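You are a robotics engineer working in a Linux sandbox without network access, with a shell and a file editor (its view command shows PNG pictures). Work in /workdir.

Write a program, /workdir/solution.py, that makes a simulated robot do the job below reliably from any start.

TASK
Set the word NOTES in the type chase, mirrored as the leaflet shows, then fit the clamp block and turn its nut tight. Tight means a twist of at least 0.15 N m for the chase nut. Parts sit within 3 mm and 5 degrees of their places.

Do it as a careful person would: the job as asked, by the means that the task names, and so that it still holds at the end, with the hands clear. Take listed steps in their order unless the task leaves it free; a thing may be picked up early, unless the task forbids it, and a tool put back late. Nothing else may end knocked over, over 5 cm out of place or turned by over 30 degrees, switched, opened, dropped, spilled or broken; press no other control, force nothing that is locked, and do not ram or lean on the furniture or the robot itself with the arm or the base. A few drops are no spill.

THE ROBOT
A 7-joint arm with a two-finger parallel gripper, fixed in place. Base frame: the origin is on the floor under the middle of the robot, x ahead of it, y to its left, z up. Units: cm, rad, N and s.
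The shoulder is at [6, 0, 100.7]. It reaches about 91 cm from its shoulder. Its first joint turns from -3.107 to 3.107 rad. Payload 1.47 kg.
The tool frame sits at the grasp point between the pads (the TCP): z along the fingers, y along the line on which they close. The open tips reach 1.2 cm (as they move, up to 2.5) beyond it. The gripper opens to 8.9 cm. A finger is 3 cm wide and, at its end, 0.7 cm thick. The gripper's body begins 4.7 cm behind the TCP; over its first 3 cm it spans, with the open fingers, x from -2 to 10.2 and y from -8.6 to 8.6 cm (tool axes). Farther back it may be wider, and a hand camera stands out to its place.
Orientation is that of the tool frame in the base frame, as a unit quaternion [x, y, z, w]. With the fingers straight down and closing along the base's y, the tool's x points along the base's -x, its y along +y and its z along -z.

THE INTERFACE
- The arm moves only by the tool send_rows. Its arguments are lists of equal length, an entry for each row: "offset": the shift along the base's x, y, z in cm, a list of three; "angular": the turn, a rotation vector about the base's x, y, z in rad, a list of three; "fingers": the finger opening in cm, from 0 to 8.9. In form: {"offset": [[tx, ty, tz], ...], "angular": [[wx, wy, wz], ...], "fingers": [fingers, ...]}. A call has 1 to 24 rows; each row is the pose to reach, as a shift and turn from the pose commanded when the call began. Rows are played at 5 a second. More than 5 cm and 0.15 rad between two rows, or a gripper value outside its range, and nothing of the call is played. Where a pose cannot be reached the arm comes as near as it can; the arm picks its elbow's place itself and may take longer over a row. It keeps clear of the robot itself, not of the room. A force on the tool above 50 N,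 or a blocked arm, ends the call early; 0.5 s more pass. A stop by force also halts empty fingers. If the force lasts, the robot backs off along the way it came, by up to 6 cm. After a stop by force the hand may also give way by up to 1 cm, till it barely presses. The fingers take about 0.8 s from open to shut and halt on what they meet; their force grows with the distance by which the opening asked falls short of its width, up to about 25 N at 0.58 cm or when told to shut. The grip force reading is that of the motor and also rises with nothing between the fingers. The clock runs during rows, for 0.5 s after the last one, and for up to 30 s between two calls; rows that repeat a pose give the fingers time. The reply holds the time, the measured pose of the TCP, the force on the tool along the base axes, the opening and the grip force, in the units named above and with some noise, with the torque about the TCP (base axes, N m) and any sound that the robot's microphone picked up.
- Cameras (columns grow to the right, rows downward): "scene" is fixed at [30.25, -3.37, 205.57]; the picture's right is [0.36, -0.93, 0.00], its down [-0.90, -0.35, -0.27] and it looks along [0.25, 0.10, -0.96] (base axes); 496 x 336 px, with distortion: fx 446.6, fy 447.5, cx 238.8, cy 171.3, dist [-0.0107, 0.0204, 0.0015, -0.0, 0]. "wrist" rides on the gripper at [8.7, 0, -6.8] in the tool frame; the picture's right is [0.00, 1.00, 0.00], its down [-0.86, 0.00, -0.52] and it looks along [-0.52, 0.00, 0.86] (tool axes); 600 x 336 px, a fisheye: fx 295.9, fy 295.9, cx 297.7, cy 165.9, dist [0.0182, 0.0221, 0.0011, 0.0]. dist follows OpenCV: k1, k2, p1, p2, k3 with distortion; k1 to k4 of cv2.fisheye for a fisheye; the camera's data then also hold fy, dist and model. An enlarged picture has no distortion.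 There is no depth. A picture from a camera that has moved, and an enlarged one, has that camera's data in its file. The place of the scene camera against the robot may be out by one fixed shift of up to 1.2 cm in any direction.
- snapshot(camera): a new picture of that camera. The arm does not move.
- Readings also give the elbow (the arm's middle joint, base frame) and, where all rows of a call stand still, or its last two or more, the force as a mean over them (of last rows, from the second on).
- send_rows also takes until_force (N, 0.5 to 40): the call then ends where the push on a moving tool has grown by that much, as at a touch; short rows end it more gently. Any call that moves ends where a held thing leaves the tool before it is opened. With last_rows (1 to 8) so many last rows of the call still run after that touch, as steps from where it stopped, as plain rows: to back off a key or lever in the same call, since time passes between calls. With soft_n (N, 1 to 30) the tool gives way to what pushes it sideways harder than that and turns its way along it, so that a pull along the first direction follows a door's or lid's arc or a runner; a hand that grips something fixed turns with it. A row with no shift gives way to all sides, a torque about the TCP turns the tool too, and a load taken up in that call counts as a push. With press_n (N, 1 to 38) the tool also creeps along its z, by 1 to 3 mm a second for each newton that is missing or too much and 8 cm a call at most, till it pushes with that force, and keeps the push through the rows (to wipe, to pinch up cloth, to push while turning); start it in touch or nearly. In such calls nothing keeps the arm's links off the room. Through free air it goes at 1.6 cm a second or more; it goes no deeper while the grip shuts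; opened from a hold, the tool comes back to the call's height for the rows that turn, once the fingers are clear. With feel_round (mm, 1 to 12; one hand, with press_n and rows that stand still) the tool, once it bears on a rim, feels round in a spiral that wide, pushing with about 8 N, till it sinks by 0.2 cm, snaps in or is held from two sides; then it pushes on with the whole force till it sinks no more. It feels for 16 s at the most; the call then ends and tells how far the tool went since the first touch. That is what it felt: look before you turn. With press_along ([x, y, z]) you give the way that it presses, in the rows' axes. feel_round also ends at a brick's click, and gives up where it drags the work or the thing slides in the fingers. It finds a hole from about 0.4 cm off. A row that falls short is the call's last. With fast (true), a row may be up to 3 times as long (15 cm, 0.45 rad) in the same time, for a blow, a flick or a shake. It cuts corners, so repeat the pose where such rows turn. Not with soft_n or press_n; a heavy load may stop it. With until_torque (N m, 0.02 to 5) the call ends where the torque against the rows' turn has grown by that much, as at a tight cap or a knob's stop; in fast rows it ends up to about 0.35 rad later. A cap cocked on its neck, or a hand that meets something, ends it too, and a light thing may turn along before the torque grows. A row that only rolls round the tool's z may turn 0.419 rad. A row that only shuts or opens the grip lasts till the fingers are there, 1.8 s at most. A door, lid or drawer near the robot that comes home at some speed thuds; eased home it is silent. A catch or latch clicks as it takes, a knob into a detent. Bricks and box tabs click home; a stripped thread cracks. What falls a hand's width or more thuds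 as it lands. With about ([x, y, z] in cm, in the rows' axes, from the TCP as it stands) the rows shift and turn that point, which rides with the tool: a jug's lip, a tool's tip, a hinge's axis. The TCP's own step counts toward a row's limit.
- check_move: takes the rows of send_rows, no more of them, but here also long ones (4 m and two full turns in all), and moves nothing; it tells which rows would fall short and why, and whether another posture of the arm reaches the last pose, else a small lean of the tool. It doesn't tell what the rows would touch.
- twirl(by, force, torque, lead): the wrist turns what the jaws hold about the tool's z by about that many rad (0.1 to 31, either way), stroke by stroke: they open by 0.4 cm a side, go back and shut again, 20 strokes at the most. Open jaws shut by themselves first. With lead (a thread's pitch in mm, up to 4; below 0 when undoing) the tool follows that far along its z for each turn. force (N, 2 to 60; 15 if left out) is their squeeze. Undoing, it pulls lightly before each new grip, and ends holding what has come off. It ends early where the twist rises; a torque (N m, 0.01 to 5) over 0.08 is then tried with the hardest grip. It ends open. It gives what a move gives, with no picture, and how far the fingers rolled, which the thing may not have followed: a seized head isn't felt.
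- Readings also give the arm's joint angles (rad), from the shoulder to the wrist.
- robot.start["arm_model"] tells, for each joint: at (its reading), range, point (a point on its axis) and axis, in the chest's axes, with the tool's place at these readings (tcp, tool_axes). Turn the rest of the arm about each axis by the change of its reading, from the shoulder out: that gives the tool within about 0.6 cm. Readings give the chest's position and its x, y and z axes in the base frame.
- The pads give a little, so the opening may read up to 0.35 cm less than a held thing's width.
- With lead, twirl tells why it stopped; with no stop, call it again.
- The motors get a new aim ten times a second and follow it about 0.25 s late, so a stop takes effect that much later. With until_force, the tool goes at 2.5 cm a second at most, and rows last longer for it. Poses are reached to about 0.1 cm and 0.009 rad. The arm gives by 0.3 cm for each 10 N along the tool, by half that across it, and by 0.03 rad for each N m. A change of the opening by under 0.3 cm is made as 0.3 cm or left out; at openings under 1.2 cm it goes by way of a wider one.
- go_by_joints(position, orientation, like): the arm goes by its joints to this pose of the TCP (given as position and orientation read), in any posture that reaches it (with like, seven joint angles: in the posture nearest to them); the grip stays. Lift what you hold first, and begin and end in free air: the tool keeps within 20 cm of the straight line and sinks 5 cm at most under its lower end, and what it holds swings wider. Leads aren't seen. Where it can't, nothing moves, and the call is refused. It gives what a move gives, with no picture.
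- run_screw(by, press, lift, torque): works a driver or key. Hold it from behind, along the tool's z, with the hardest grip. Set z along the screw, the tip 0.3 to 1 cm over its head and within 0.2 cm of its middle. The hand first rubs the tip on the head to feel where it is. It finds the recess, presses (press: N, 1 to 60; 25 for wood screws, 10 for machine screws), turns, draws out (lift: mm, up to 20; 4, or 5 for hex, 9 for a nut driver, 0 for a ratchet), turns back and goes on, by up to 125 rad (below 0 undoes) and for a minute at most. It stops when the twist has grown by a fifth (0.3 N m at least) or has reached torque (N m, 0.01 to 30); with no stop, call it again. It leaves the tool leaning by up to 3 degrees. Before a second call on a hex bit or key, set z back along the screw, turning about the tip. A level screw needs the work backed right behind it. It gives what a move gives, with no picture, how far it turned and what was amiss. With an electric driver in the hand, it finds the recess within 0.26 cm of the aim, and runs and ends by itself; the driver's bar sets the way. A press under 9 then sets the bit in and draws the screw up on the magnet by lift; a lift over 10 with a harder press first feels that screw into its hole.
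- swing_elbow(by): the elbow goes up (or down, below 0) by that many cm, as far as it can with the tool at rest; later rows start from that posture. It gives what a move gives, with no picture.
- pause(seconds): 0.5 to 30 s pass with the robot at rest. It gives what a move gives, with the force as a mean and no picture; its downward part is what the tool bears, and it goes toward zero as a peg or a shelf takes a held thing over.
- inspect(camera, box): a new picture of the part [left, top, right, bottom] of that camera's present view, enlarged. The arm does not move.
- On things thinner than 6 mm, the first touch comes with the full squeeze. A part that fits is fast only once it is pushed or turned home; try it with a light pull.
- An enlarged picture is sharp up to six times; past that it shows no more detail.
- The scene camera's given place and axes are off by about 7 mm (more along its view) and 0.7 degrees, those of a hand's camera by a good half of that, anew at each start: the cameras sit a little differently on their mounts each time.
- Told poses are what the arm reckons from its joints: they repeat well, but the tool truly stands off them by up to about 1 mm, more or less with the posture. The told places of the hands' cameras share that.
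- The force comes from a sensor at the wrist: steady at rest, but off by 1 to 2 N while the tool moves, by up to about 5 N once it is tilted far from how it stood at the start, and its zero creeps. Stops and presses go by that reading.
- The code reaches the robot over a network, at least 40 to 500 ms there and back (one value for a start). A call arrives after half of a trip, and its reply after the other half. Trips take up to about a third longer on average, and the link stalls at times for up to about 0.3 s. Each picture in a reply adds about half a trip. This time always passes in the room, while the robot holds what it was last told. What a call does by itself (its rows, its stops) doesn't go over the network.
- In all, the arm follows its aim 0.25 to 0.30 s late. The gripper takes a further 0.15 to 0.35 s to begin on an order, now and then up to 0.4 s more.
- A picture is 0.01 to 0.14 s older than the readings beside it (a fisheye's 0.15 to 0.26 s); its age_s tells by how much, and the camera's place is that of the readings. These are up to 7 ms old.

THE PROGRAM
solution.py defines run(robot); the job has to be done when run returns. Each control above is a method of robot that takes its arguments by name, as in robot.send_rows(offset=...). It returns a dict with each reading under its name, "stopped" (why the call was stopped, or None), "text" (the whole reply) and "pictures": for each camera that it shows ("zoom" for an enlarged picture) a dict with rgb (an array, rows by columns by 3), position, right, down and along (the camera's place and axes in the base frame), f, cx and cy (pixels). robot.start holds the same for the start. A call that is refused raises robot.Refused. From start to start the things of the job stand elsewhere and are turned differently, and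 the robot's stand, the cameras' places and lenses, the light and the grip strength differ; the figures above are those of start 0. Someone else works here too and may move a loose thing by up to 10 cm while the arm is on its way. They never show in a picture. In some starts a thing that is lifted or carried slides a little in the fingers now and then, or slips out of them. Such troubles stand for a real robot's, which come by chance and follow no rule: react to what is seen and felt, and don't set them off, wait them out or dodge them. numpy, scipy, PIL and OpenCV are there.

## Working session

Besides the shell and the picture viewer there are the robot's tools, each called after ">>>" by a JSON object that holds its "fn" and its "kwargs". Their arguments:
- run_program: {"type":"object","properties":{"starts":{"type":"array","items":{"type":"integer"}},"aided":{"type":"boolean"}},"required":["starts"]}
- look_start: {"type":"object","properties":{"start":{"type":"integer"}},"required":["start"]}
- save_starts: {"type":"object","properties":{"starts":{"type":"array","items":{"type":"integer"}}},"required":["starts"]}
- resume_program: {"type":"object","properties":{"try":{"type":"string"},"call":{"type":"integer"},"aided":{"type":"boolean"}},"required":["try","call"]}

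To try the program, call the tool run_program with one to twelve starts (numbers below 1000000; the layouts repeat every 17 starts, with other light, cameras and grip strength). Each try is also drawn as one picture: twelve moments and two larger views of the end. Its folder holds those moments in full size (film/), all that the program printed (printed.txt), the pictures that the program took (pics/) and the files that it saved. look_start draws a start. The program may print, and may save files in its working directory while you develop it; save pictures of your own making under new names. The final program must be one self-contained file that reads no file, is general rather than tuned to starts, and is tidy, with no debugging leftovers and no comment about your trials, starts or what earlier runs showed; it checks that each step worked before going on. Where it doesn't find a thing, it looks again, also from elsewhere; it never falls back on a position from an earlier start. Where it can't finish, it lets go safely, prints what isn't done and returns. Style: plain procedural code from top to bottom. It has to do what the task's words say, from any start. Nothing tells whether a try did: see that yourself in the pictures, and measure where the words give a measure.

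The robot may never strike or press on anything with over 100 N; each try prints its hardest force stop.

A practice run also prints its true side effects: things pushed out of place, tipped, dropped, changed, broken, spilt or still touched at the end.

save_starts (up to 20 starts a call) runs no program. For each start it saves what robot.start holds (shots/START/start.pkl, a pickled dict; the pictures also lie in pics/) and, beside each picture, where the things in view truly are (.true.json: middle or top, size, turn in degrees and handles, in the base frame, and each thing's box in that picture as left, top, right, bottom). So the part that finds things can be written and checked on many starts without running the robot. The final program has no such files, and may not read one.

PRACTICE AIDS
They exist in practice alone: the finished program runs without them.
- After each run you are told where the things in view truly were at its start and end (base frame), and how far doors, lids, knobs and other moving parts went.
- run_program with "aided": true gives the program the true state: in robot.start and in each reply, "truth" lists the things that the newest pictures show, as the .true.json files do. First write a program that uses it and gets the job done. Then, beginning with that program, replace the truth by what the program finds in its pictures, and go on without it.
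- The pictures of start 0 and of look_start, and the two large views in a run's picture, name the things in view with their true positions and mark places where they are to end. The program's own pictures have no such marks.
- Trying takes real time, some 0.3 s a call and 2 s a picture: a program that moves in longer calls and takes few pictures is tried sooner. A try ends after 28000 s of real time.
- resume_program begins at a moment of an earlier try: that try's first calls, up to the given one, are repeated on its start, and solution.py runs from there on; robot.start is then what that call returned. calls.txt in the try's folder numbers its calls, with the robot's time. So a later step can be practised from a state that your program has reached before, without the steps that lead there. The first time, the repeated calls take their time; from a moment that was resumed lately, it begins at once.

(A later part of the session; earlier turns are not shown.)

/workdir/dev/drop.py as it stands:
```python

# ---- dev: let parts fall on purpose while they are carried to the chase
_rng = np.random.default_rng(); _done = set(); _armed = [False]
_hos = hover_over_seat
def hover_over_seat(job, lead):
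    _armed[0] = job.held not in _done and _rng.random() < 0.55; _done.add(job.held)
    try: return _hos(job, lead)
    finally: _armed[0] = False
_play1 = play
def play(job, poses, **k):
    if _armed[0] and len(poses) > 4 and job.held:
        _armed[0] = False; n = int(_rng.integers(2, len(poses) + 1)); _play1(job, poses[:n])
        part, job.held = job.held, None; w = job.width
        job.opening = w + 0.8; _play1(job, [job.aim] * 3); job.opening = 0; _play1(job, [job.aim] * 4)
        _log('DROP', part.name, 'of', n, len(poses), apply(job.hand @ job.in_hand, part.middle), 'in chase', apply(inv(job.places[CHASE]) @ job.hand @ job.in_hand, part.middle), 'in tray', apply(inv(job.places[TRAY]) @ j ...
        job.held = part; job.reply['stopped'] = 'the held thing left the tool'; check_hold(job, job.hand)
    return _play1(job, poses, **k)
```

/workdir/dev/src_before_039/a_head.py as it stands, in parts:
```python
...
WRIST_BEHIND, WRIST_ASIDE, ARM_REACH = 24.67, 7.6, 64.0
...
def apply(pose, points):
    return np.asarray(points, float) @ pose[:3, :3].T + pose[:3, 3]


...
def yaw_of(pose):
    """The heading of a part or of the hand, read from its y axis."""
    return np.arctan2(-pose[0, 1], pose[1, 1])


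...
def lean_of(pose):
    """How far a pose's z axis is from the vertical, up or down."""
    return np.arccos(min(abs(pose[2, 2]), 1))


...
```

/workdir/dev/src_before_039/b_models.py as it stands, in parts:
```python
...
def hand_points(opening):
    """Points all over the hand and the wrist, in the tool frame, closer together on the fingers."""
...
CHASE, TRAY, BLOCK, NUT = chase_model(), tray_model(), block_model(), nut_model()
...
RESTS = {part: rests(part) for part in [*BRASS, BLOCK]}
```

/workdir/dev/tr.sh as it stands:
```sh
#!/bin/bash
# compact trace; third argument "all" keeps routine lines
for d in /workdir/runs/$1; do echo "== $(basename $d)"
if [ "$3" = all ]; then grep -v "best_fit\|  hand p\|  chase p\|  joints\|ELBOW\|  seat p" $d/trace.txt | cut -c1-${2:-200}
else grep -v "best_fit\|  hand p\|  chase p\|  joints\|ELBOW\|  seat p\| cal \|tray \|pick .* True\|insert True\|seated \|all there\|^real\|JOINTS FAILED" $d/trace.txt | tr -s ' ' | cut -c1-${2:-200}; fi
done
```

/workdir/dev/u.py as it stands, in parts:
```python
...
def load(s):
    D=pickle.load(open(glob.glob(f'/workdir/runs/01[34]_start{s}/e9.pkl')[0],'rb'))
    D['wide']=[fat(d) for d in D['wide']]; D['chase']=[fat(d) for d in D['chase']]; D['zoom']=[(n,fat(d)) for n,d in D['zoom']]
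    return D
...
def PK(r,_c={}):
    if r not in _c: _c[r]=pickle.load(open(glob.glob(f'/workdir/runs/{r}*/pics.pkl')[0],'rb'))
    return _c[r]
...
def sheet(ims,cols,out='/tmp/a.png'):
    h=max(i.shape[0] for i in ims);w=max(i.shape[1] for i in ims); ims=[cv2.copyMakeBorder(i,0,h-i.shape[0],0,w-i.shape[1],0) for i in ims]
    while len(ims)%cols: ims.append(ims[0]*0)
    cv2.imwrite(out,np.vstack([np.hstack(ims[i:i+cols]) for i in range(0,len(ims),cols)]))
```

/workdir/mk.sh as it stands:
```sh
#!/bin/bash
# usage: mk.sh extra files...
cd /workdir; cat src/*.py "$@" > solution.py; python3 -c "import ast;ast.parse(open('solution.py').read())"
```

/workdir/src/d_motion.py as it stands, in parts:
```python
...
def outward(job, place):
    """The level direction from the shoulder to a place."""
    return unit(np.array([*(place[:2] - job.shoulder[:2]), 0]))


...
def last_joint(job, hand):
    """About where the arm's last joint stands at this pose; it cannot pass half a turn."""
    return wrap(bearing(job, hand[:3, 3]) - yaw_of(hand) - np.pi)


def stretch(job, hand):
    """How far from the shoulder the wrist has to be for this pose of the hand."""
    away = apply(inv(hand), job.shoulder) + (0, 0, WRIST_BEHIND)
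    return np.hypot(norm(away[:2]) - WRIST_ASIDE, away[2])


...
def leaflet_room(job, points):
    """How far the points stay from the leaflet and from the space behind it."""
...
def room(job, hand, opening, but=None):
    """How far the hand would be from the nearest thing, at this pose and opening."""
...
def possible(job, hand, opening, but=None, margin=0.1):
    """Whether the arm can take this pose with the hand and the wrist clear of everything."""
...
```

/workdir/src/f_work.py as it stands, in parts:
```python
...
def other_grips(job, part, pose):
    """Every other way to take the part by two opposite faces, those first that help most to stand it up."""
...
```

>>> {"fn": "run_program", "kwargs": {"starts": [112,113,116,105]}}

```text
start 112: the program ran to its end; ended at 571 s after 266 calls; force stops 0; side effects: none; picture: runs/039_start112/film.png
truly, at the start (base frame, cm): letter s type middle [65.0, 27.3, 75.7], turned -78.0 degrees; letter e type middle [56.0, 38.2, 75.7], turned -78.0 degrees; letter t type middle [62.9, 37.1, 75.7], turned -78.0 degrees; letter o type middle [58.0, 28.4, 75.7], turned -78.0 degrees; letter n type middle [59.0, 23.5, 75.7], turned -78.0 degrees; clamp block middle [57.0, -9.3, 75.5], turned 67.0 degrees; chase nut middle [69.2, -12.3, 74.7], turned 168.0 degrees; letter m type middle [57.0, 33.3, 75.7], turned -78.0 degrees; type tray middle [60.7, 31.5, 74.5], turned -78.0 degrees; letter h type middle [64.0, 32.2, 75.7], turned -78.0 degrees; type chase middle [65.8, 3.0, 75.8], turned -90.0 degrees
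truly, at the end (base frame, cm): letter s type middle [65.8, 9.8, 77.6], turned -91.0 degrees; letter e type middle [65.8, 8.5, 77.6], turned -91.0 degrees; letter t type middle [65.7, 7.0, 77.6], turned -91.0 degrees; letter o type middle [65.7, 5.3, 77.6], turned -91.0 degrees; letter n type middle [65.7, 3.6, 77.6], turned -91.0 degrees; clamp block middle [65.7, -0.4, 76.5], turned -91.0 degrees; chase nut middle [65.7, -2.0, 76.5], turned 155.0 degrees; type chase middle [65.7, 3.0, 75.8], turned -91.0 degrees; leaflet middle [85.2, -4.0, 87.3], turned -88.0 degrees; letter h type middle [64.0, 32.2, 75.7], turned -78.0 degrees; type tray middle [60.7, 31.5, 74.5], turned -78.0 degrees; letter m type middle [57.0, 33.3, 75.7], turned -78.0 degrees
NOTES is set and clamped; the nut took 0.29 N m.

start 113: the program ran to its end; ended at 658 s after 335 calls; force stops 0; side effects: none; picture: runs/039_start113/film.png
truly, at the start (base frame, cm): letter s type middle [35.9, 55.1, 75.7], turned -53.0 degrees; letter e type middle [23.1, 61.1, 75.7], turned -53.0 degrees; letter t type middle [29.9, 63.1, 75.7], turned -53.0 degrees; letter o type middle [29.1, 53.1, 75.7], turned -53.0 degrees; letter n type middle [32.1, 49.1, 75.7], turned -53.0 degrees; clamp block middle [58.4, 21.8, 75.5], turned -146.0 degrees; chase nut middle [79.4, 38.8, 74.7], turned -118.0 degrees; type chase middle [51.5, 41.6, 75.8], turned -45.0 degrees
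truly, at the end (base frame, cm): letter s type middle [46.6, 46.4, 77.6], turned -45.0 degrees; letter e type middle [47.6, 45.5, 77.6], turned -45.0 degrees; letter t type middle [48.6, 44.4, 77.6], turned -45.0 degrees; letter o type middle [49.8, 43.2, 77.6], turned -45.0 degrees; letter n type middle [51.1, 42.0, 77.6], turned -45.0 degrees; clamp block middle [53.8, 39.1, 76.5], turned -45.0 degrees; chase nut middle [55.0, 38.0, 76.5], turned -84.0 degrees; type chase middle [51.5, 41.5, 75.8], turned -45.0 degrees; leaflet middle [64.8, 61.5, 87.3], turned -48.0 degrees; letter h type middle [32.9, 59.1, 75.7], turned -53.0 degrees; type tray middle [30.3, 57.1, 74.5], turned -53.0 degrees; letter m type middle [26.1, 57.1, 75.7], turned -53.0 degrees
The clamp block is not where it was seen.
The clamp block has slipped out of the fingers.
NOTES is set and clamped; the nut took 0.39 N m.

start 116: the program ran to its end; ended at 659 s after 285 calls; force stops 0; side effects: none; picture: runs/039_start116/film.png
truly, at the start (base frame, cm): letter s type middle [57.1, 29.2, 75.7], turned -112.0 degrees; letter e type middle [55.7, 43.3, 75.7], turned -112.0 degrees; letter t type middle [60.9, 38.4, 75.7], turned -112.0 degrees; letter o type middle [51.9, 34.0, 75.7], turned -112.0 degrees; letter n type middle [50.0, 29.4, 75.7], turned -112.0 degrees; clamp block middle [39.5, 9.4, 75.5], turned -68.0 degrees; chase nut middle [64.9, -3.5, 74.7], turned -137.0 degrees; type chase middle [55.8, 8.0, 75.8], turned -90.0 degrees; leaflet middle [80.2, 1.6, 87.3], turned -88.0 degrees
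truly, at the end (base frame, cm): letter s type middle [55.8, 14.9, 77.6], turned -90.0 degrees; letter e type middle [55.8, 13.6, 77.6], turned -90.0 degrees; letter t type middle [55.8, 12.1, 77.6], turned -90.0 degrees; letter o type middle [55.8, 10.4, 77.6], turned -90.0 degrees; letter n type middle [55.8, 8.6, 77.6], turned -90.0 degrees; clamp block middle [55.8, 4.6, 76.5], turned -89.0 degrees; chase nut middle [55.8, 3.1, 76.5], turned -151.0 degrees; type chase middle [55.8, 8.0, 75.8], turned -90.0 degrees; leaflet middle [80.2, 1.6, 87.3], turned -88.0 degrees; letter h type middle [59.0, 33.8, 75.7], turned -112.0 degrees; type tray middle [55.9, 35.1, 74.5], turned -112.0 degrees; letter m type middle [53.8, 38.6, 75.7], turned -112.0 degrees
NOTES is set and clamped; the nut took 0.32 N m.

start 105: the program ran to its end; ended at 742 s after 309 calls; force stops 0; side effects: none; picture: runs/039_start105/film.png
truly, at the start (base frame, cm): letter s type middle [63.2, 24.8, 75.7], turned -104.0 degrees; letter e type middle [59.9, 38.6, 75.7], turned -104.0 degrees; letter t type middle [65.7, 34.5, 75.7], turned -104.0 degrees; letter o type middle [57.4, 28.9, 75.7], turned -104.0 degrees; letter n type middle [56.2, 24.0, 75.7], turned -104.0 degrees; clamp block middle [64.2, -8.8, 75.5], turned -149.0 degrees; chase nut middle [78.4, 11.7, 74.7], turned 31.0 degrees; type chase middle [70.8, 8.0, 75.8], turned -90.0 degrees; letter h type middle [64.4, 29.7, 75.7], turned -104.0 degrees
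truly, at the end (base frame, cm): letter s type middle [70.8, 14.9, 77.6], turned -91.0 degrees; letter e type middle [70.7, 13.5, 77.6], turned -91.0 degrees; letter t type middle [70.7, 12.1, 77.6], turned -91.0 degrees; letter o type middle [70.7, 10.4, 77.6], turned -91.0 degrees; letter n type middle [70.7, 8.6, 77.6], turned -91.0 degrees; clamp block middle [70.7, 4.6, 76.5], turned -90.0 degrees; chase nut middle [70.7, 3.1, 76.5], turned 148.0 degrees; type chase middle [70.7, 8.0, 75.8], turned -91.0 degrees; leaflet middle [95.6, 5.7, 87.3], turned -91.0 degrees; letter h type middle [64.4, 29.7, 75.7], turned -104.0 degrees; type tray middle [61.2, 30.5, 74.5], turned -104.0 degrees; letter m type middle [58.7, 33.7, 75.7], turned -104.0 degrees
The clamp block has slipped out of the fingers.
NOTES is set and clamped; the nut took 0.30 N m.
```

```bash
cd /workdir && dev/tr.sh '039_*' 230; for d in runs/039_*; do awk -v n=$(basename $d) 'BEGIN{h=0} /pick .* True/{h=1;p=$0} /PUT DOWN|insert True|SLIP|DROP/{h=0} h&&/joints|JOINTS/{print n, p, "->", $0} ' $d/trace.txt | tr -s ' ' | cut -c1-170; done
```

```text
== 039_start105
 120.6 SLID p25 [0.68 0.95 0.95 0.95 0.95 0.95 0.95] [-0.21 0. -0.04] [0. 0.8 0. ] 1.87
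 246.1 SLID p37 [0.58 0.99 1. 0.99 0.99 1. 0.99] [-0.23 0.01 -0.04] [0.2 0.7 0.2] 1.87
 296.8 SLID p41 [0.54 0.93 0.93 0.93 0.93 0.93 0.93] [-0.22 -0. -0.04] [-0.1 0.6 0.1] 1.87
 354.3 SLIP stopped in row 5: the held thing left the tool; the commanded pose is now the measured one 0.0 dict_values([[array([66.25, -7.47, 78.03])]])
 399.7 felt [0.06 0. 0. ] [0.0, -1.4, -0.9]
 414.6 GRIP nut lean 0.25 roll -0.00 3.5800000000000005
 424.0 GRIP nut lean 0.25 roll 0.00 3.5800000000000005
 434.8 CANNOT SEAT 0.24 0.9662529217756868
 450.9 PUT DOWN [ 60.04 -15.62 79.64] lean 0.25 [-0.623, 0.559, 0.3, 1.836, 0.122, 0.787, -1.74]
 477.4 RETRY [0.05 0.05 0.66]
 715.9 twist 0.300 turns 6.03 0.27/2.30
== 039_start112
 229.4 RETRY [0.28 0.01 1.02]
 291.2 felt [-0.02 0. 0. ] [0.2, -1.2, -0.9]
 547.1 twist 0.290 turns 6.01 0.29/2.33
== 039_start113
 190.4 SLID p40 [0.58 0.91 0.91 0.9 0.91 0.91 0.9 ] [ 0.12 -0.01 -0.32] [-0.2 -1.5 0.2] 1.87
 196.6 RETRY [0.32 0.07 1.01]
 292.7 pick clamp block False 4.0
 318.4 SLIP stopped in row 5: the held thing left the tool; the commanded pose is now the measured one 0.0 dict_values([[array([65.25, 25.92, 77.97])]])
 354.7 felt [0.07 0. 0. ] [1.1, -0.6, -1.2]
 367.6 GRIP nut lean 0.95 roll 0.00 3.5800000000000005
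 377.5 GRIP nut lean 0.95 roll 0.01 3.5800000000000005
 386.2 CANNOT SEAT 0.95 0.9464410277830977
 395.1 CARRY nut wide True [ 0.1 1.3 0.5 0.9 0.6 0.5 -1.5] -> [-0.2 0.8 0.3 1.6 0.7 1.2 -2.3]
 400.7 PUT DOWN [57.79 19.48 79.54] lean 0.95 [-0.178, 0.789, 0.279, 1.63, 0.735, 1.227, -2.32]
 635.9 twist 0.390 turns 6.06 0.20/2.31 0.39/2.35
== 039_start116
 136.8 SLID p30 [0.68 0.95 0.95 0.95 0.95 0.95 0.95] [-0.23 0. -0.07] [-0. 0.2 0.1] 1.89
 350.8 CARRY clamp block True [ 0.3 -0.1 -0. 2.7 0. 0.5 -1.6] -> [ 0.2 0.3 -0.1 2.1 0. 0.8 -1.5]
 359.4 felt [-0.02 0. 0. ] [0.7, -0.5, -1.6]
 632.3 twist 0.320 turns 6.12 0.14/2.48 0.02/2.44 0.06/2.32 0.32/2.32
```

```bash
cd /workdir && ./mk.sh dev/trace.py dev/drop.py
```

```text
(no output)
```

>>> {"fn": "run_program", "kwargs": {"starts": [2,7,11,13,14,4]}}

```text
start 2: the program ran to its end; ended at 1290 s after 541 calls; force stops 0; side effects: none; picture: runs/040_start2/film.png
truly, at the start (base frame, cm): letter s type middle [50.2, 19.0, 75.7], turned -60.0 degrees; letter e type middle [38.3, 26.6, 75.7], turned -60.0 degrees; letter t type middle [45.3, 27.7, 75.7], turned -60.0 degrees; letter o type middle [43.3, 17.9, 75.7], turned -60.0 degrees; letter n type middle [45.7, 13.6, 75.7], turned -60.0 degrees; clamp block middle [46.0, -21.1, 75.5], turned -24.0 degrees; chase nut middle [59.8, -9.8, 74.7], turned 74.0 degrees; type chase middle [50.8, -2.0, 75.8], turned -90.0 degrees; leaflet middle [76.8, -0.7, 87.3], turned -89.0 degrees; letter m type middle [40.8, 22.2, 75.7], turned -60.0 degrees; type tray middle [44.9, 21.7, 74.5], turned -60.0 degrees; letter h type middle [47.8, 23.3, 75.7], turned -60.0 degrees
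truly, at the end (base frame, cm): letter s type middle [50.8, 4.9, 77.6], turned -90.0 degrees; letter e type middle [50.8, 3.6, 77.6], turned -90.0 degrees; letter t type middle [50.8, 2.1, 77.6], turned -90.0 degrees; letter o type middle [50.8, 0.4, 77.6], turned -90.0 degrees; letter n type middle [50.8, -1.4, 77.6], turned -90.0 degrees; clamp block middle [50.8, -5.4, 76.5], turned -90.0 degrees; chase nut middle [50.8, -6.9, 76.5], turned 61.0 degrees; type chase middle [50.8, -2.0, 75.8], turned -90.0 degrees; leaflet middle [76.8, -0.7, 87.3], turned -89.0 degrees; type tray middle [44.9, 21.7, 74.5], turned -60.0 degrees; letter h type middle [47.8, 23.3, 75.7], turned -60.0 degrees; letter m type middle [40.8, 22.2, 75.7], turned -60.0 degrees
The type S has slipped out of the fingers.
The type S has slipped out of the fingers.
The type S has slipped out of the fingers.
The type E has slipped out of the fingers.
The type T has slipped out of the fingers.
The clamp block has slipped out of the fingers.
The nut has slipped out of the fingers.
NOTES is set and clamped; the nut took 0.24 N m.

start 7: the program ran to its end; ended at 1024 s after 484 calls; force stops 0; side effects: none; picture: runs/040_start7/film.png
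truly, at the start (base frame, cm): letter s type middle [54.4, 12.0, 75.7], turned -94.0 degrees; letter e type middle [48.6, 24.9, 75.7], turned -94.0 degrees; letter t type middle [55.1, 22.0, 75.7], turned -94.0 degrees; letter o type middle [48.0, 14.9, 75.7], turned -94.0 degrees; letter n type middle [47.6, 9.9, 75.7], turned -94.0 degrees; clamp block middle [57.3, -34.2, 75.5], turned 90.0 degrees; chase nut middle [71.4, -4.8, 74.7], turned -156.0 degrees; type chase middle [60.8, -7.0, 75.8], turned -90.0 degrees; letter h type middle [54.7, 17.0, 75.7], turned -94.0 degrees; type tray middle [51.4, 17.2, 74.5], turned -94.0 degrees; letter m type middle [48.3, 19.9, 75.7], turned -94.0 degrees
truly, at the end (base frame, cm): letter s type middle [60.8, -0.1, 77.6], turned -90.0 degrees; letter e type middle [60.8, -1.4, 77.6], turned -90.0 degrees; letter t type middle [60.8, -2.9, 77.6], turned -90.0 degrees; letter o type middle [60.8, -4.6, 77.6], turned -90.0 degrees; letter n type middle [60.8, -6.4, 77.6], turned -90.0 degrees; clamp block middle [60.7, -10.3, 76.5], turned -89.0 degrees; chase nut middle [60.8, -11.9, 76.5], turned 24.0 degrees; type chase middle [60.8, -7.0, 75.8], turned -90.0 degrees; leaflet middle [86.0, -3.7, 87.3], turned -91.0 degrees; letter h type middle [54.7, 17.0, 75.7], turned -94.0 degrees; type tray middle [51.4, 17.2, 74.5], turned -94.0 degrees; letter m type middle [48.3, 19.9, 75.7], turned -94.0 degrees
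The type S has slipped out of the fingers.
The type E has slipped out of the fingers.
The clamp block has slipped out of the fingers.
The clamp block did not go in; it is taken anew.
The nut has slipped out of the fingers.
NOTES is set and clamped; the nut took 0.24 N m.

start 11: the program ran to its end; ended at 662 s after 322 calls; force stops 0; side effects: none; picture: runs/040_start11/film.png
truly, at the start (base frame, cm): letter s type middle [35.9, 55.1, 75.7], turned -53.0 degrees; letter e type middle [23.1, 61.1, 75.7], turned -53.0 degrees; letter t type middle [29.9, 63.1, 75.7], turned -53.0 degrees; letter o type middle [29.1, 53.1, 75.7], turned -53.0 degrees; letter n type middle [32.1, 49.1, 75.7], turned -53.0 degrees; clamp block middle [58.4, 21.8, 75.5], turned -146.0 degrees; chase nut middle [79.4, 38.8, 74.7], turned -118.0 degrees; letter m type middle [26.1, 57.1, 75.7], turned -53.0 degrees; type tray middle [30.3, 57.1, 74.5], turned -53.0 degrees; letter h type middle [32.9, 59.1, 75.7], turned -53.0 degrees; type chase middle [51.5, 41.6, 75.8], turned -45.0 degrees
truly, at the end (base frame, cm): letter s type middle [46.6, 46.4, 77.6], turned -45.0 degrees; letter e type middle [47.5, 45.5, 77.6], turned -45.0 degrees; letter t type middle [48.6, 44.5, 77.6], turned -45.0 degrees; letter o type middle [49.8, 43.2, 77.6], turned -45.0 degrees; letter n type middle [51.0, 42.0, 77.6], turned -45.0 degrees; clamp block middle [53.8, 39.2, 76.5], turned -44.0 degrees; chase nut middle [79.4, 38.8, 74.7], turned -118.0 degrees; leaflet middle [64.8, 61.5, 87.3], turned -48.0 degrees; type chase middle [51.5, 41.6, 75.8], turned -45.0 degrees
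The type T has slipped out of the fingers.
The fingers did not get the type T.
The type T has slipped out of the fingers.
The clamp block has slipped out of the fingers.
Stopped: there is no room to take the nut
Not done: the nut is not in its place; the nut is not tight

start 13: the program ran to its end; ended at 345 s after 159 calls; force stops 0; side effects: none; picture: runs/040_start13/film.png
truly, at the start (base frame, cm): letter s type middle [61.2, 20.0, 75.7], turned -101.0 degrees; letter e type middle [57.1, 33.5, 75.7], turned -101.0 degrees; letter t type middle [63.1, 29.8, 75.7], turned -101.0 degrees; letter o type middle [55.2, 23.7, 75.7], turned -101.0 degrees; letter n type middle [54.3, 18.8, 75.7], turned -101.0 degrees; clamp block middle [47.4, 2.4, 75.5], turned 0.0 degrees; chase nut middle [67.8, 2.2, 74.7], turned -165.0 degrees; type chase middle [60.8, -2.0, 75.8], turned -90.0 degrees; letter m type middle [56.2, 28.6, 75.7], turned -101.0 degrees; type tray middle [58.9, 25.5, 74.5], turned -101.0 degrees; letter h type middle [62.2, 24.9, 75.7], turned -101.0 degrees
truly, at the end (base frame, cm): letter s type middle [60.8, 4.9, 77.6], turned -90.0 degrees; letter e type middle [61.0, 3.2, 78.0], turned -90.0 degrees; letter t type middle [63.1, 29.8, 75.7], turned -101.0 degrees; letter o type middle [55.2, 23.7, 75.7], turned -101.0 degrees; letter n type middle [54.3, 18.8, 75.7], turned -101.0 degrees; clamp block middle [47.4, 2.4, 75.5], turned 0.0 degrees; chase nut middle [67.8, 2.2, 74.7], turned -165.0 degrees; type chase middle [60.8, -2.0, 75.8], turned -90.0 degrees; leaflet middle [82.5, -2.8, 87.3], turned -92.0 degrees; letter h type middle [62.2, 24.9, 75.7], turned -101.0 degrees; type tray middle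 [58.9, 25.5, 74.5], turned -101.0 degrees; letter m type middle [56.2, 28.6, 75.7], turned -101.0 degrees
The type S has slipped out of the fingers.
The type E has slipped out of the fingers.
Stopped: there is no room to take the type E
Not done: the type E is not in its place; the type T is not in its place; the type O is not in its place; the type N is not in its place; the clamp block is not in its place; the nut is not in its place; the nut is not tight

start 14: the program ran to its end; ended at 1024 s after 461 calls; force stops 0; side effects: none; picture: runs/040_start14/film.png
truly, at the start (base frame, cm): letter s type middle [57.1, 29.2, 75.7], turned -112.0 degrees; letter e type middle [55.7, 43.3, 75.7], turned -112.0 degrees; letter t type middle [60.9, 38.4, 75.7], turned -112.0 degrees; letter o type middle [51.9, 34.0, 75.7], turned -112.0 degrees; letter n type middle [50.0, 29.4, 75.7], turned -112.0 degrees; clamp block middle [39.5, 9.4, 75.5], turned -68.0 degrees; chase nut middle [64.9, -3.5, 74.7], turned -137.0 degrees; type chase middle [55.8, 8.0, 75.8], turned -90.0 degrees; leaflet middle [80.2, 1.6, 87.3], turned -88.0 degrees
truly, at the end (base frame, cm): letter s type middle [55.8, 14.9, 77.6], turned -90.0 degrees; letter e type middle [55.8, 13.5, 77.6], turned -90.0 degrees; letter t type middle [55.8, 12.1, 77.6], turned -90.0 degrees; letter o type middle [55.8, 10.4, 77.6], turned -90.0 degrees; letter n type middle [55.8, 8.6, 77.6], turned -90.0 degrees; clamp block middle [55.7, 4.6, 76.5], turned -90.0 degrees; chase nut middle [55.7, 3.0, 76.5], turned -153.0 degrees; type chase middle [55.8, 8.0, 75.8], turned -90.0 degrees; leaflet middle [80.2, 1.6, 87.3], turned -88.0 degrees; letter h type middle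 [59.0, 33.8, 75.7], turned -112.0 degrees; type tray middle [55.9, 35.1, 74.5], turned -112.0 degrees; letter m type middle [53.8, 38.6, 75.7], turned -112.0 degrees
The type S has slipped out of the fingers.
The type E has slipped out of the fingers.
The type E is not where it was seen.
The type T has slipped out of the fingers.
The clamp block has slipped out of the fingers.
NOTES is set and clamped; the nut took 0.41 N m.

start 4: the program ran to its end; ended at 861 s after 432 calls; force stops 0; side effects: none; picture: runs/040_start4/film.png
truly, at the start (base frame, cm): letter s type middle [76.5, 10.1, 75.7], turned -74.0 degrees; letter e type middle [66.7, 20.3, 75.7], turned -74.0 degrees; letter t type middle [73.7, 19.7, 75.7], turned -74.0 degrees; letter o type middle [69.5, 10.7, 75.7], turned -74.0 degrees; letter n type middle [70.8, 5.9, 75.7], turned -74.0 degrees; clamp block middle [56.0, 3.5, 75.5], turned -122.0 degrees; chase nut middle [58.0, -13.3, 74.7], turned 170.0 degrees
truly, at the end (base frame, cm): letter s type middle [70.8, -5.1, 77.6], turned -90.0 degrees; letter e type middle [70.8, -6.4, 77.6], turned -90.0 degrees; letter t type middle [70.8, -7.9, 77.6], turned -90.0 degrees; letter o type middle [70.8, -9.6, 77.6], turned -90.0 degrees; letter n type middle [70.8, -11.4, 77.6], turned -90.0 degrees; clamp block middle [70.8, -15.4, 76.5], turned -90.0 degrees; chase nut middle [70.8, -16.9, 76.5], turned 151.0 degrees; type chase middle [70.8, -12.0, 75.8], turned -90.0 degrees; leaflet middle [87.5, -22.7, 87.3], turned -92.0 degrees; type tray middle [71.9, 14.0, 74.5], turned -74.0 degrees; letter h type middle [75.1, 14.9, 75.7], turned -74.0 degrees; letter m type middle [68.1, 15.5, 75.7], turned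 -74.0 degrees
The type T has slipped out of the fingers.
The type O has slipped out of the fingers.
The type O is not where it was seen.
The type N has slipped out of the fingers.
The clamp block has slipped out of the fingers.
NOTES is set and clamped; the nut took 0.41 N m.
```

```bash
cd /workdir && dev/tr.sh '040_start1[13]' 220; tail -12 runs/040_start11/trace.txt | cut -c1-220; echo; grep -h "CARRY\|EXPOSED\|TRAVEL FAILED\|PLAY short" runs/040_*/trace.txt | tr -s ' ' | cut -c1-200; cat dev/u.py | head -40
```

```text
== 040_start11
 150.5 SLIP stopped in row 7: the held thing left the tool; the commanded pose is now the measured one 0.0 dict_values([[array([40.72, 52.17, 80.63])]])
 179.6 ANYWAY [36, 37, 38] type T [37.99 55.08 74.26] 0.94 mid [38.12 54.53 75.08] up [-1. 0.01 -0. ] z [ 0.64 -0.77 -0. ]
 203.5 GRIP type T lean 0.95 roll -0.00 2.97
 218.8 PLAY short stopped in row 3: the held thing left the tool; the commanded pose is now the measured one [0.01 0. ] [-0.4, -0.2, 0.2] [0.497, 0.853, 0.311, 1.58, 0.915, 0.976, -2.203]
 218.8 TEXT ['stopped in row 3: the held thing left the tool; the commanded pose is now the measured one']
 222.6 pick type T False 2.99
 251.8 ANYWAY [47, 48, 49] type T [38.24 55.33 74.26] 0.96 mid [38.13 55.04 75.01] up [-1. -0.01 0. ] z [ 0.89 -0.46 0. ]
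 277.7 GRIP type T lean 0.95 roll -0.00 2.97
 295.4 CANNOT SEAT 0.61 0.0
 306.3 CARRY type T wide True [ 0.6 1.1 0.2 1. 0.7 1.5 -2.1] -> [ 1.8 0.9 -0.1 1.3 -0.6 1.1 -1. ]
 312.4 PUT DOWN [ 3.6 63.56 80. ] lean 0.61 [1.843, 0.866, -0.063, 1.319, -0.604, 1.168, -1.028]
 326.9 SLIP stopped in row 5: the held thing left the tool; the commanded pose is now the measured one 0.0 dict_values([[array([11.82, 60.98, 80.7 ])]])
 359.1 ANYWAY [60, 61, 62] type T [ 7.99 60.08 74.26] 0.96 mid [ 8.21 59.91 74.63] up [-0.01 1. 0.01] z [1. 0.06 0.01]
 359.1 GRIP type T lean 1.12 roll -0.00 2.6500000000000004
 389.9 GRIP type T lean 0.50 roll 0.00 2.6500000000000004
 409.9 CANNOT SEAT 1.07 -12.848587618482082
 424.4 CARRY type T wide True [1.2 0.8 0.2 1.5 0.4 1.1 1.1] -> [ 1.1 1.2 0.3 1. 0.7 1.4 -2.2]
 430.2 PUT DOWN [ 6.65 63.63 79.22] lean 1.07 [1.096, 1.159, 0.276, 1.037, 0.735, 1.459, -2.187]
 486.2 SLID p71 [0.85 0.94 0.95 0.94 0.94 0.95 0.94] [ 0.06 0. -0.2 ] [ 0.1 -0.4 0.1] 1.87
 633.1 felt [0.09 0. 0. ] [0.7, -0.9, -0.9]
== 040_start13
 133.1 ANYWAY [31, 32, 33] type S [61.59 16.8 74.31] 0.84 mid [61.24 16.71 74.89] up [-1. -0.02 -0. ] z [ 0.07 1. -0. ]
 133.1 GRIP type S lean 0.95 roll -0.00 2.97
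 159.3 GRIP type S lean 0.95 roll -0.00 2.97
 167.8 SLID p35 [0.76 0.75 0.75 0.74 0.99 0.99 0.99] [-0.15 0.03 -0.22] [ 0.1 -11.3 -0.7] 1.88
 167.8 CANNOT SEAT 0.82 0.0
 182.8 CARRY type S wide True [ 0.7 1.1 -0.2 1. -0.6 1.7 2.3] -> [-1. 0.8 0.4 1.5 0.5 1.1 -2.1]
 189.4 PUT DOWN [ 59.91 -26.19 80.2 ] lean 0.75 [-0.956, 0.822, 0.356, 1.497, 0.524, 1.117, -2.129]
 189.4 GRIP type S lean 1.12 roll 0.00 2.97
 193.8 GRIP type S lean 1.12 roll 0.00 2.97
 202.4 CANNOT SEAT 0.46 0.0
 210.5 CARRY type S wide True [-1.1 1.1 0.4 1.2 0.6 1.4 -2.2] -> [-0.2 0.7 -0.1 1.6 -0.5 1. -1.1]
 216.6 PUT DOWN [ 61.36 -22.84 79.86] lean 0.45 [-0.175, 0.7, -0.093, 1.578, -0.463, 1.005, -1.114]
 242.1 SLID p40 [0.56 0.91 0.91 0.91 0.91 0.91 0.91] [ 0.11 -0. -0.36] [ 0.2 0.4 -0.1] 1.88
 312.8 ANYWAY [51, 52, 53] type E [61.09 3.3 74.31] 0.83 mid [61.03 3.1 77.63] up [ 0.02 -0.66 0.75] z [0.66 0. 0.75]
 619.9   hand p89 [0.87 0.9  0.85 0.88 0.9  0.85 0.61] [-0.06 -0.02 -0.  ] [-0.7 -0.   0. ] 1.87
 624.7   hand p90 [0.91 0.91 0.81 0.89 0.9  0.81 0.42] [ 0. -0. -0.] [-0.1 -0.   0. ] 1.87
 624.7   chase p90 [0.93 0.93] [0.03 0.01 0.  ] [-0. -0.  0.]
 633.1   felt [0.09 0.   0.  ] [0.7, -0.9, -0.9]
 642.8 insert True [ 0.02 -0.04  0.02]
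 646.2   chase p91 [0.87 0.87] [-0.01  0.01  0.  ] [ 0.  0. -0.]
 646.2   seat p91 clamp block [0.9] [-0.08 -0.07 -0.  ] [0.  0.  0.8]
 646.2 seated clamp block [-0.08 -0.07 -0.  ] [0.  0.  0.8]
 651.4   joints [0.251, -0.007, 0.244, 2.545, 0.054, -0.056, -0.042]
 654.3   best_fit p93 nut 0.97 [79.45 38.71 74.  ] [ 0. -0. -0.]
 654.3   best_fit p94 type H 0.19 [85.04 60.1  73.95] [ -0.    0.  149.9]
real 951 s

 218.8 PLAY short stopped in row 3: the held thing left the tool; the commanded pose is now the measured one [0.01 0. ] [-0.4, -0.2, 0.2] [0.497, 0.853, 0.311, 1.58, 0.915, 0.976, -2.203]
 306.3 CARRY type T wide True [ 0.6 1.1 0.2 1. 0.7 1.5 -2.1] -> [ 1.8 0.9 -0.1 1.3 -0.6 1.1 -1. ]
 424.4 CARRY type T wide True [1.2 0.8 0.2 1.5 0.4 1.1 1.1] -> [ 1.1 1.2 0.3 1. 0.7 1.4 -2.2]
 182.8 CARRY type S wide True [ 0.7 1.1 -0.2 1. -0.6 1.7 2.3] -> [-1. 0.8 0.4 1.5 0.5 1.1 -2.1]
 210.5 CARRY type S wide True [-1.1 1.1 0.4 1.2 0.6 1.4 -2.2] -> [-0.2 0.7 -0.1 1.6 -0.5 1. -1.1]
 495.1 CARRY type T wide True [ 0.1 0.5 0.2 1.8 -0.1 0.8 -0.4] -> [-0.8 0.6 0.3 1.9 0.7 1.1 -2.4]
 534.4 CARRY type T wide True [ 0.3 0.8 -0.1 1.7 -0.9 1.4 2.5] -> [-0.4 0.5 0.3 2. -0.8 1. -0.8]
 397.9 CARRY type S wide True [ 0.4 1. 0.2 1.4 0.8 1.4 -2.3] -> [ 1.3 0.7 -0.3 1.7 -0.4 0.9 -1.2]
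 737.0 CARRY type O True [ 0.4 0.1 0.1 2.4 -0. 0.6 -1.7] -> [ 0.1 0.1 -0.2 2.3 0. 0.7 -1.6]
 415.1 CARRY type N wide True [-0.4 0.7 0.3 2.3 -0.2 -0.8 -0.2] -> [-0.4 0.9 0.1 1.3 -0.7 1.2 -1. ]
 241.0 CARRY type S wide True [ 0.1 0.8 -0.2 1.7 -0.9 1.4 2.5] -> [-0.6 0.5 0.3 2. -0.8 0.9 -0.8]
 720.7 CARRY nut wide True [-0.7 1.1 0.3 1.1 0.8 1.5 -2.2] -> [-0.5 0.6 -0.2 1.8 0.7 1. 0.9]
 757.3 CARRY nut wide True [ 0. 0.9 -0.2 1.6 -0.9 1.4 2.4] -> [-0.7 0.6 0.4 1.8 -0.8 1. -0.8]
import pickle,time,glob,sys
exec(''.join(open(f).read() for f in sorted(glob.glob('/workdir/src/*.py'))))
np.set_printoptions(precision=3,suppress=True,linewidth=200)
def draw(pic,items,others=(),gamma=1,k=1):
    im=cv2.resize((255*(pic.rgb[:,:,::-1]/255.)**gamma).astype('u1'),None,fx=k,fy=k,interpolation=cv2.INTER_CUBIC)
    for part,pose in items:
        for q in visible_edges(part,pose,pic,others)[1]: cv2.circle(im,tuple(np.round(((q+.5)*k-.5)*8).astype(int)),5,(0,0,255),-1,shift=3)
    return im
def fat(d):
    d=dict(held=[],**{k:v for k,v in d.items() if k!="held"})
    p=SimpleNamespace(**d); p.tone=16*np.sqrt(p.rgb.astype(np.float32)); p.explained=np.full(p.tone.shape[:2],np.inf); return p
def load(s):
    D=pickle.load(open(glob.glob(f'/workdir/runs/01[34]_start{s}/e9.pkl')[0],'rb'))
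    D['wide']=[fat(d) for d in D['wide']]; D['chase']=[fat(d) for d in D['chase']]; D['zoom']=[(n,fat(d)) for n,d in D['zoom']]
    return D
def tpose(t,z): return flat((*t['centre'][:2],z),np.radians(t['yaw']))
LEAF={0:(93.2,.1,-91),1:(91.9,-4.7,-89),2:(76.8,-.7,-89),3:(95.6,5.7,-91),4:(87.5,-22.7,-92),5:(83.2,-.9,-76),6:(86,-3.3,-89),7:(86,-3.7,-91),8:(96.5,-3.7,-93),9:(91.2,-6.9,-94),10:(85.2,-4,-88),11:(64.8,61.5,-48),12:(81.4,8.9,-74),13:(82.5,-2.8,-92),14:(80.2,1.6,-88),15:(87.8,-5.9,-91),16:(84.7,-.4,-91)}
def PK(r,_c={}):
    if r not in _c: _c[r]=pickle.load(open(glob.glob(f'/workdir/runs/{r}*/pics.pkl')[0],'rb'))
    return _c[r]
def drawm(pic,part,pose,others=(),gamma=.6,w=520):
    k=w/pic.rgb.shape[1]
    im=cv2.resize((255*(pic.rgb[:,:,::-1]/255.)**gamma).astype('u1'),None,fx=k,fy=k,interpolation=cv2.INTER_CUBIC)
    e=edge_errors(part,pose,pic,.035,others)
    for q,r in zip(visible_edges(part,pose,pic,others)[1],e): cv2.circle(im,tuple(np.round(((q+.5)*k-.5)*8).astype(int)),8,(0,255,0) if abs(r[0])<r[2] else (0,0,255),-1,shift=3)
    return im
def sheet(ims,cols,out='/tmp/a.png'):
    h=max(i.shape[0] for i in ims);w=max(i.shape[1] for i in ims); ims=[cv2.copyMakeBorder(i,0,h-i.shape[0],0,w-i.shape[1],0) for i in ims]
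    while len(ims)%cols: ims.append(ims[0]*0)
    cv2.imwrite(out,np.vstack([np.hstack(ims[i:i+cols]) for i in range(0,len(ims),cols)]))
```

```bash
cd /workdir && cat > dev/w1.py <<'E'
exec(open('/workdir/dev/u.py').read())
for r in ('040_start11','039_start113'):
    P=PK(r); last=None
    for d in P:
        l,h=d['leaflet']
        if l is not None:
            k=(tuple(l[:2,3].round(1)),round(np.degrees(yaw_of(l)),1),round(h,1))
            if k!=last: print(r,d['n'],round(d['t']),k); last=k
P=PK('040_start11'); d=P[-1]
byname={p.name:p for p in [CHASE,TRAY,*RESTS]}
job=SimpleNamespace(places={byname[n]:q for n,q in d['things']},seated={},table=d['table'],leaflet=d['leaflet'][0],leaflet_half=d['leaflet'][1],shoulder=np.array([6,0,100.7]),out_of_reach=[])
print(d['things'][-1], apply(inv(job.leaflet),job.places[NUT][:3,3]))
g=other_grips(job,NUT,job.places[NUT]); print(len(g))
rows=[(room(job,h,w+.5),leaflet_room(job,apply(h,hand_points(w+.5))),stretch(job,h),last_joint(job,h),lean_of(h),np.degrees(yaw_of(h))) for h,w in g]
rows=np.array(rows); ok=(rows[:,2]<ARM_REACH+.3)&(abs(rows[:,3])<2.85); print(rows[ok][np.argsort(-rows[ok][:,1])][:8]); print(rows[:,2].min())
sheet([P[-3]['rgb'][:,:,::-1].astype('u1')],1,'/tmp/a.png')
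E
python3 dev/w1.py
```

```text
040_start11 4 24 ((np.float64(57.5), np.float64(55.2)), np.float64(41.8), np.float32(21.4))
040_start11 15 54 ((np.float64(57.7), np.float64(54.8)), np.float64(42.0), np.float32(21.8))
039_start113 4 26 ((np.float64(57.7), np.float64(55.7)), np.float64(41.8), np.float32(21.4))
039_start113 15 53 ((np.float64(57.7), np.float64(56.0)), np.float64(41.1), np.float32(21.1))
039_start113 27 99 ((np.float64(57.6), np.float64(55.8)), np.float64(41.8), np.float32(21.5))
039_start113 56 299 ((np.float64(56.8), np.float64(56.5)), np.float64(41.6), np.float32(22.6))
('clamp block', array([[ 0.717,  0.697,  0.   , 53.69 ],
       [-0.697,  0.717, -0.   , 39.17 ],
       [-0.   ,  0.   ,  1.   , 74.967],
       [ 0.   ,  0.   ,  0.   ,  1.   ]])) [  5.354 -26.504   0.029]
794
[[   0.192    0.192   61.88    -0.707    1.12  -112.5  ]
 [   0.136    0.136   61.904   -0.705    1.12  -112.5  ]
 [   0.134    0.134   61.981   -0.705    1.12  -112.5  ]
 [   0.079    0.079   61.929   -0.704    1.12  -112.5  ]
 [   0.078    0.078   62.005   -0.704    1.12  -112.5  ]
 [   0.021    0.021   62.03    -0.703    1.12  -112.5  ]
 [   0.019    0.019   62.106   -0.703    1.12  -112.5  ]
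 [  -0.037   -0.037   62.131   -0.702    1.12  -112.5  ]]
59.00737405066265
```

View /tmp/a.png

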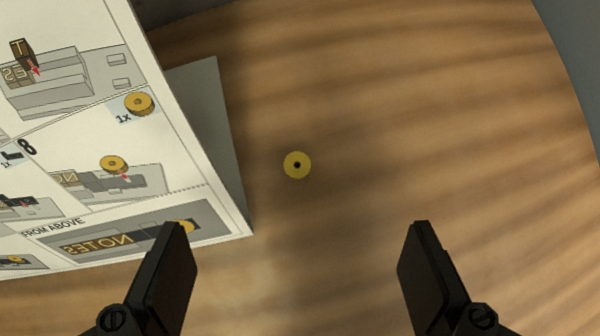

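```bash
cd /workdir && grep -n "def hand_points" -B32 -A22 src/b_models.py; python3 - <<'E'
import json,glob
seen=set()
for f in sorted(glob.glob('/workdir/shots/*/*.true.json')+glob.glob('/workdir/shots/*/pics/*.true.json')):
    d=json.load(open(f)); 
    it=d if isinstance(d,list) else d.get('things',d)
    for t in it:
        if isinstance(t,dict) and 'leaf' in str(t.get('name','')):
            k=str(t.get('size'))
            if k not in seen: seen.add(k); print(f,t)
E
cat >> dev/w1.py <<'E'
for half in (21.8,21.4,21.0):
    job.leaflet_half=half
    for spare,margin in ((1.1,.15),(.5,.04),(.5,-.4)):
        ok=[(h,w) for h,w in g if possible(job,h,w+spare,margin=margin)]
        print(half,spare,margin,len(ok),[(round(lean_of(h),2),round(np.degrees(yaw_of(h)))) for h,w in ok[:3]])
job.leaflet_half=21.8
idx=np.where(ok0:=(rows[:,2]<ARM_REACH+.3)&(abs(rows[:,3])<2.85))[0]
seen=set()
for i in idx[np.argsort(-rows[idx,1])]:
    h,w=g[i]; k=(round(rows[i,4],2),round(rows[i,5]))
    if k in seen: continue
    seen.add(k); pts=hand_points(w+.5); dep,side,hei=apply(inv(job.leaflet)@h,pts).T
    r=np.max([hei*np.sin(.35)-dep*np.cos(.35),abs(side)-21.8,hei-26.5],0); j=r.argmin()
    po=h[:3,2]@outward(job,h[:3,3]); wh=apply(h,(0,0,-WRIST_BEHIND))[2]-job.table-WRIST_ASIDE*max(po,0)
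    print(k,'room %.2f'%(r[j]-.7),'pt',pts[j],'stretch %.1f'%rows[i,2],'wrist h %.1f'%wh)
    if len(seen)>12: break
E
python3 dev/w1.py | tail -23
```

```text
138-    return model("nut", disc + [(-0.6, 0.6, -0.6, 0.6, 0, BOSS_HEIGHT)], edges)
139-
140-
141-def tip_of(opening):
142-    """How far the finger tips stand beyond the TCP; they swing on an arc."""
143-    return np.interp(opening, (1.9, 3.3, 4.5, 6.0, 7.5, 8.9), (TIP + 0.04, 2.49, 2.375, 2.135, 1.76, 1.25))
144-
145-
146-def finger_model(opening):
147-    """The edges of both fingers that the hand camera sees, with the origin between their tips."""
148-    edges = []
149-    for side in (-1, 1):
150-        pad, back, rib = (side * (opening / 2 + d) for d in (0.006, 0.705, 1.4))
151-        edges += [edge(a, b, (1, -side, -1), None, bright, 0.05) for a, b, bright in (
152-            ((1.6, back, -0.22), (1.6, back, -1.2), (0, side, 0)),
153-            ((1.6, back - side * 0.4, -0.12), (1.6, back - side * 0.08, -0.12), (0, 0, 1)),
154-            ((-1, pad, 0), (1, pad, 0), (0, -side, 0)),
155-            ((-1.466, pad, -3.1), (-1.466, pad, -0.7), (0, -side, 0)),
156-            ((0.8, rib, -1.2), (0.8, rib, -2.2), (0, side, 0)),
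157-            ((0.8, rib - side * 0.35, -1.024), (0.8, rib - side * 0.08, -1.024), (0, 0, 1)))]
158-    return model("fingers", [(0,) * 6], edges)
159-
160-
161-def finger_boxes(opening, margin=0.0):
162-    """The solid of the fingers in the tool frame: pads, ribs and links."""
163-    tip = tip_of(opening)
164-    shapes = ((-1.5, 1.6, 0.7, -7, 0), (-0.8, 0.8, 1.4, -4, -1), (-1.6, 1.75, 3.6, -8, -3.5))
165-    return [(low - margin, high + margin, *sorted(side * (opening / 2 + np.array([-margin, thick + margin]))),
166-             tip + back, tip + front + margin)
167-            for side in (-1, 1) for low, high, thick, back, front in shapes]
168-
169-
170:def hand_points(opening):
171-    """Points all over the hand and the wrist, in the tool frame, closer together on the fingers."""
172-    span = opening / 2 + 4.4
173-    body = [(-2, 2, -span, span, -9, -4.7), (2, 10.2, -4.8, 4.8, -9, -4.7), (-4, 4.5, -5, 5, -20, -9),
174-            (-7, 7, -7, 7, -29, -20)]
175-    return np.vstack([lattice(box, 0.6 if box[5] > 0 else 1.8) for box in finger_boxes(opening)]
176-                     + [lattice(box, 3.5) for box in body])
177-
178-
179-def lowest(part, pose):
180-    return min(apply(pose, corners(box))[:, 2].min() for box in part.boxes)
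181-
182-
183-def lying(part, turn):
184-    """The part, turned so, on a level surface at the origin."""
185-    pose = frame(turn=turn)
186-    return shifted(pose, (*-apply(pose, part.middle)[:2], -lowest(part, pose)))
187-
188-
189-def rests(part):
190-    """The ways in which a part can lie, each with the number of turns that it takes to stand it up."""
191-    ways = [(0, 0, 0), (1, 0, -90)]
192-    if part is not NUT:
/workdir/shots/12/pics/000_scene.true.json {'name': 'leaflet', 'centre': [81.4, 8.9, 87.3], 'size': [42.0, 19.3, 26.5], 'yaw': -74.0, 'tilt': 0, 'foot_top_z': [74.0, 100.5], 'box': [207, 26, 370, 148]}
59.00737405066265
21.8 1.1 0.15 0 []
21.8 0.5 0.04 0 []
21.8 0.5 -0.4 14 [(np.float64(0.95), -113), (np.float64(0.95), -113), (np.float64(0.95), -113)]
21.4 1.1 0.15 0 []
21.4 0.5 0.04 11 [(np.float64(0.95), -113), (np.float64(0.95), -113), (np.float64(0.95), -113)]
21.4 0.5 -0.4 18 [(np.float64(0.95), -113), (np.float64(0.95), -113), (np.float64(0.95), -113)]
21.0 1.1 0.15 9 [(np.float64(0.95), -113), (np.float64(0.95), -113), (np.float64(0.95), -113)]
21.0 0.5 0.04 11 [(np.float64(0.95), -113), (np.float64(0.95), -113), (np.float64(0.95), -113)]
21.0 0.5 -0.4 64 [(np.float64(0.8), -135), (np.float64(0.95), -135), (np.float64(0.95), -124)]
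(np.float64(1.12), -113) room 0.21 pt [ 1.75  -5.09  -0.999] stretch 61.9 wrist h 8.4
(np.float64(0.95), -113) room -0.03 pt [ 1.75  -5.09  -0.999] stretch 62.4 wrist h 12.8
(np.float64(1.12), -124) room -0.47 pt [ 1.75  -5.09  -0.999] stretch 59.9 wrist h 7.6
(np.float64(0.95), -124) room -0.61 pt [ 1.75  -5.09  -0.999] stretch 60.5 wrist h 12.1
(np.float64(1.12), -135) room -0.98 pt [ 1.75  -5.09  -0.999] stretch 59.0 wrist h 7.0
(np.float64(0.95), -135) room -1.01 pt [ 1.75  -5.09  -0.999] stretch 59.4 wrist h 11.6
(np.float64(0.8), -135) room -1.03 pt [ 1.75  -5.09  -0.999] stretch 60.4 wrist h 15.1
(np.float64(0.8), -113) room -1.07 pt [10.2 -4.8 -4.7] stretch 63.4 wrist h 16.2
(np.float64(0.5), 45) room -1.06 pt [-1.6    5.09  -0.999] stretch 64.0 wrist h 21.5
(np.float64(0.65), -135) room -1.07 pt [ 1.75  -5.09  -0.999] stretch 62.2 wrist h 18.6
(np.float64(0.5), -135) room -1.07 pt [10.2 -4.8 -4.7] stretch 64.0 wrist h 21.5
(np.float64(0.8), -124) room -1.23 pt [10.2 -4.8 -4.7] stretch 61.5 wrist h 15.6
(np.float64(0.8), -146) room -1.43 pt [-1.6   -5.09  -0.999] stretch 60.2 wrist h 15.4
```

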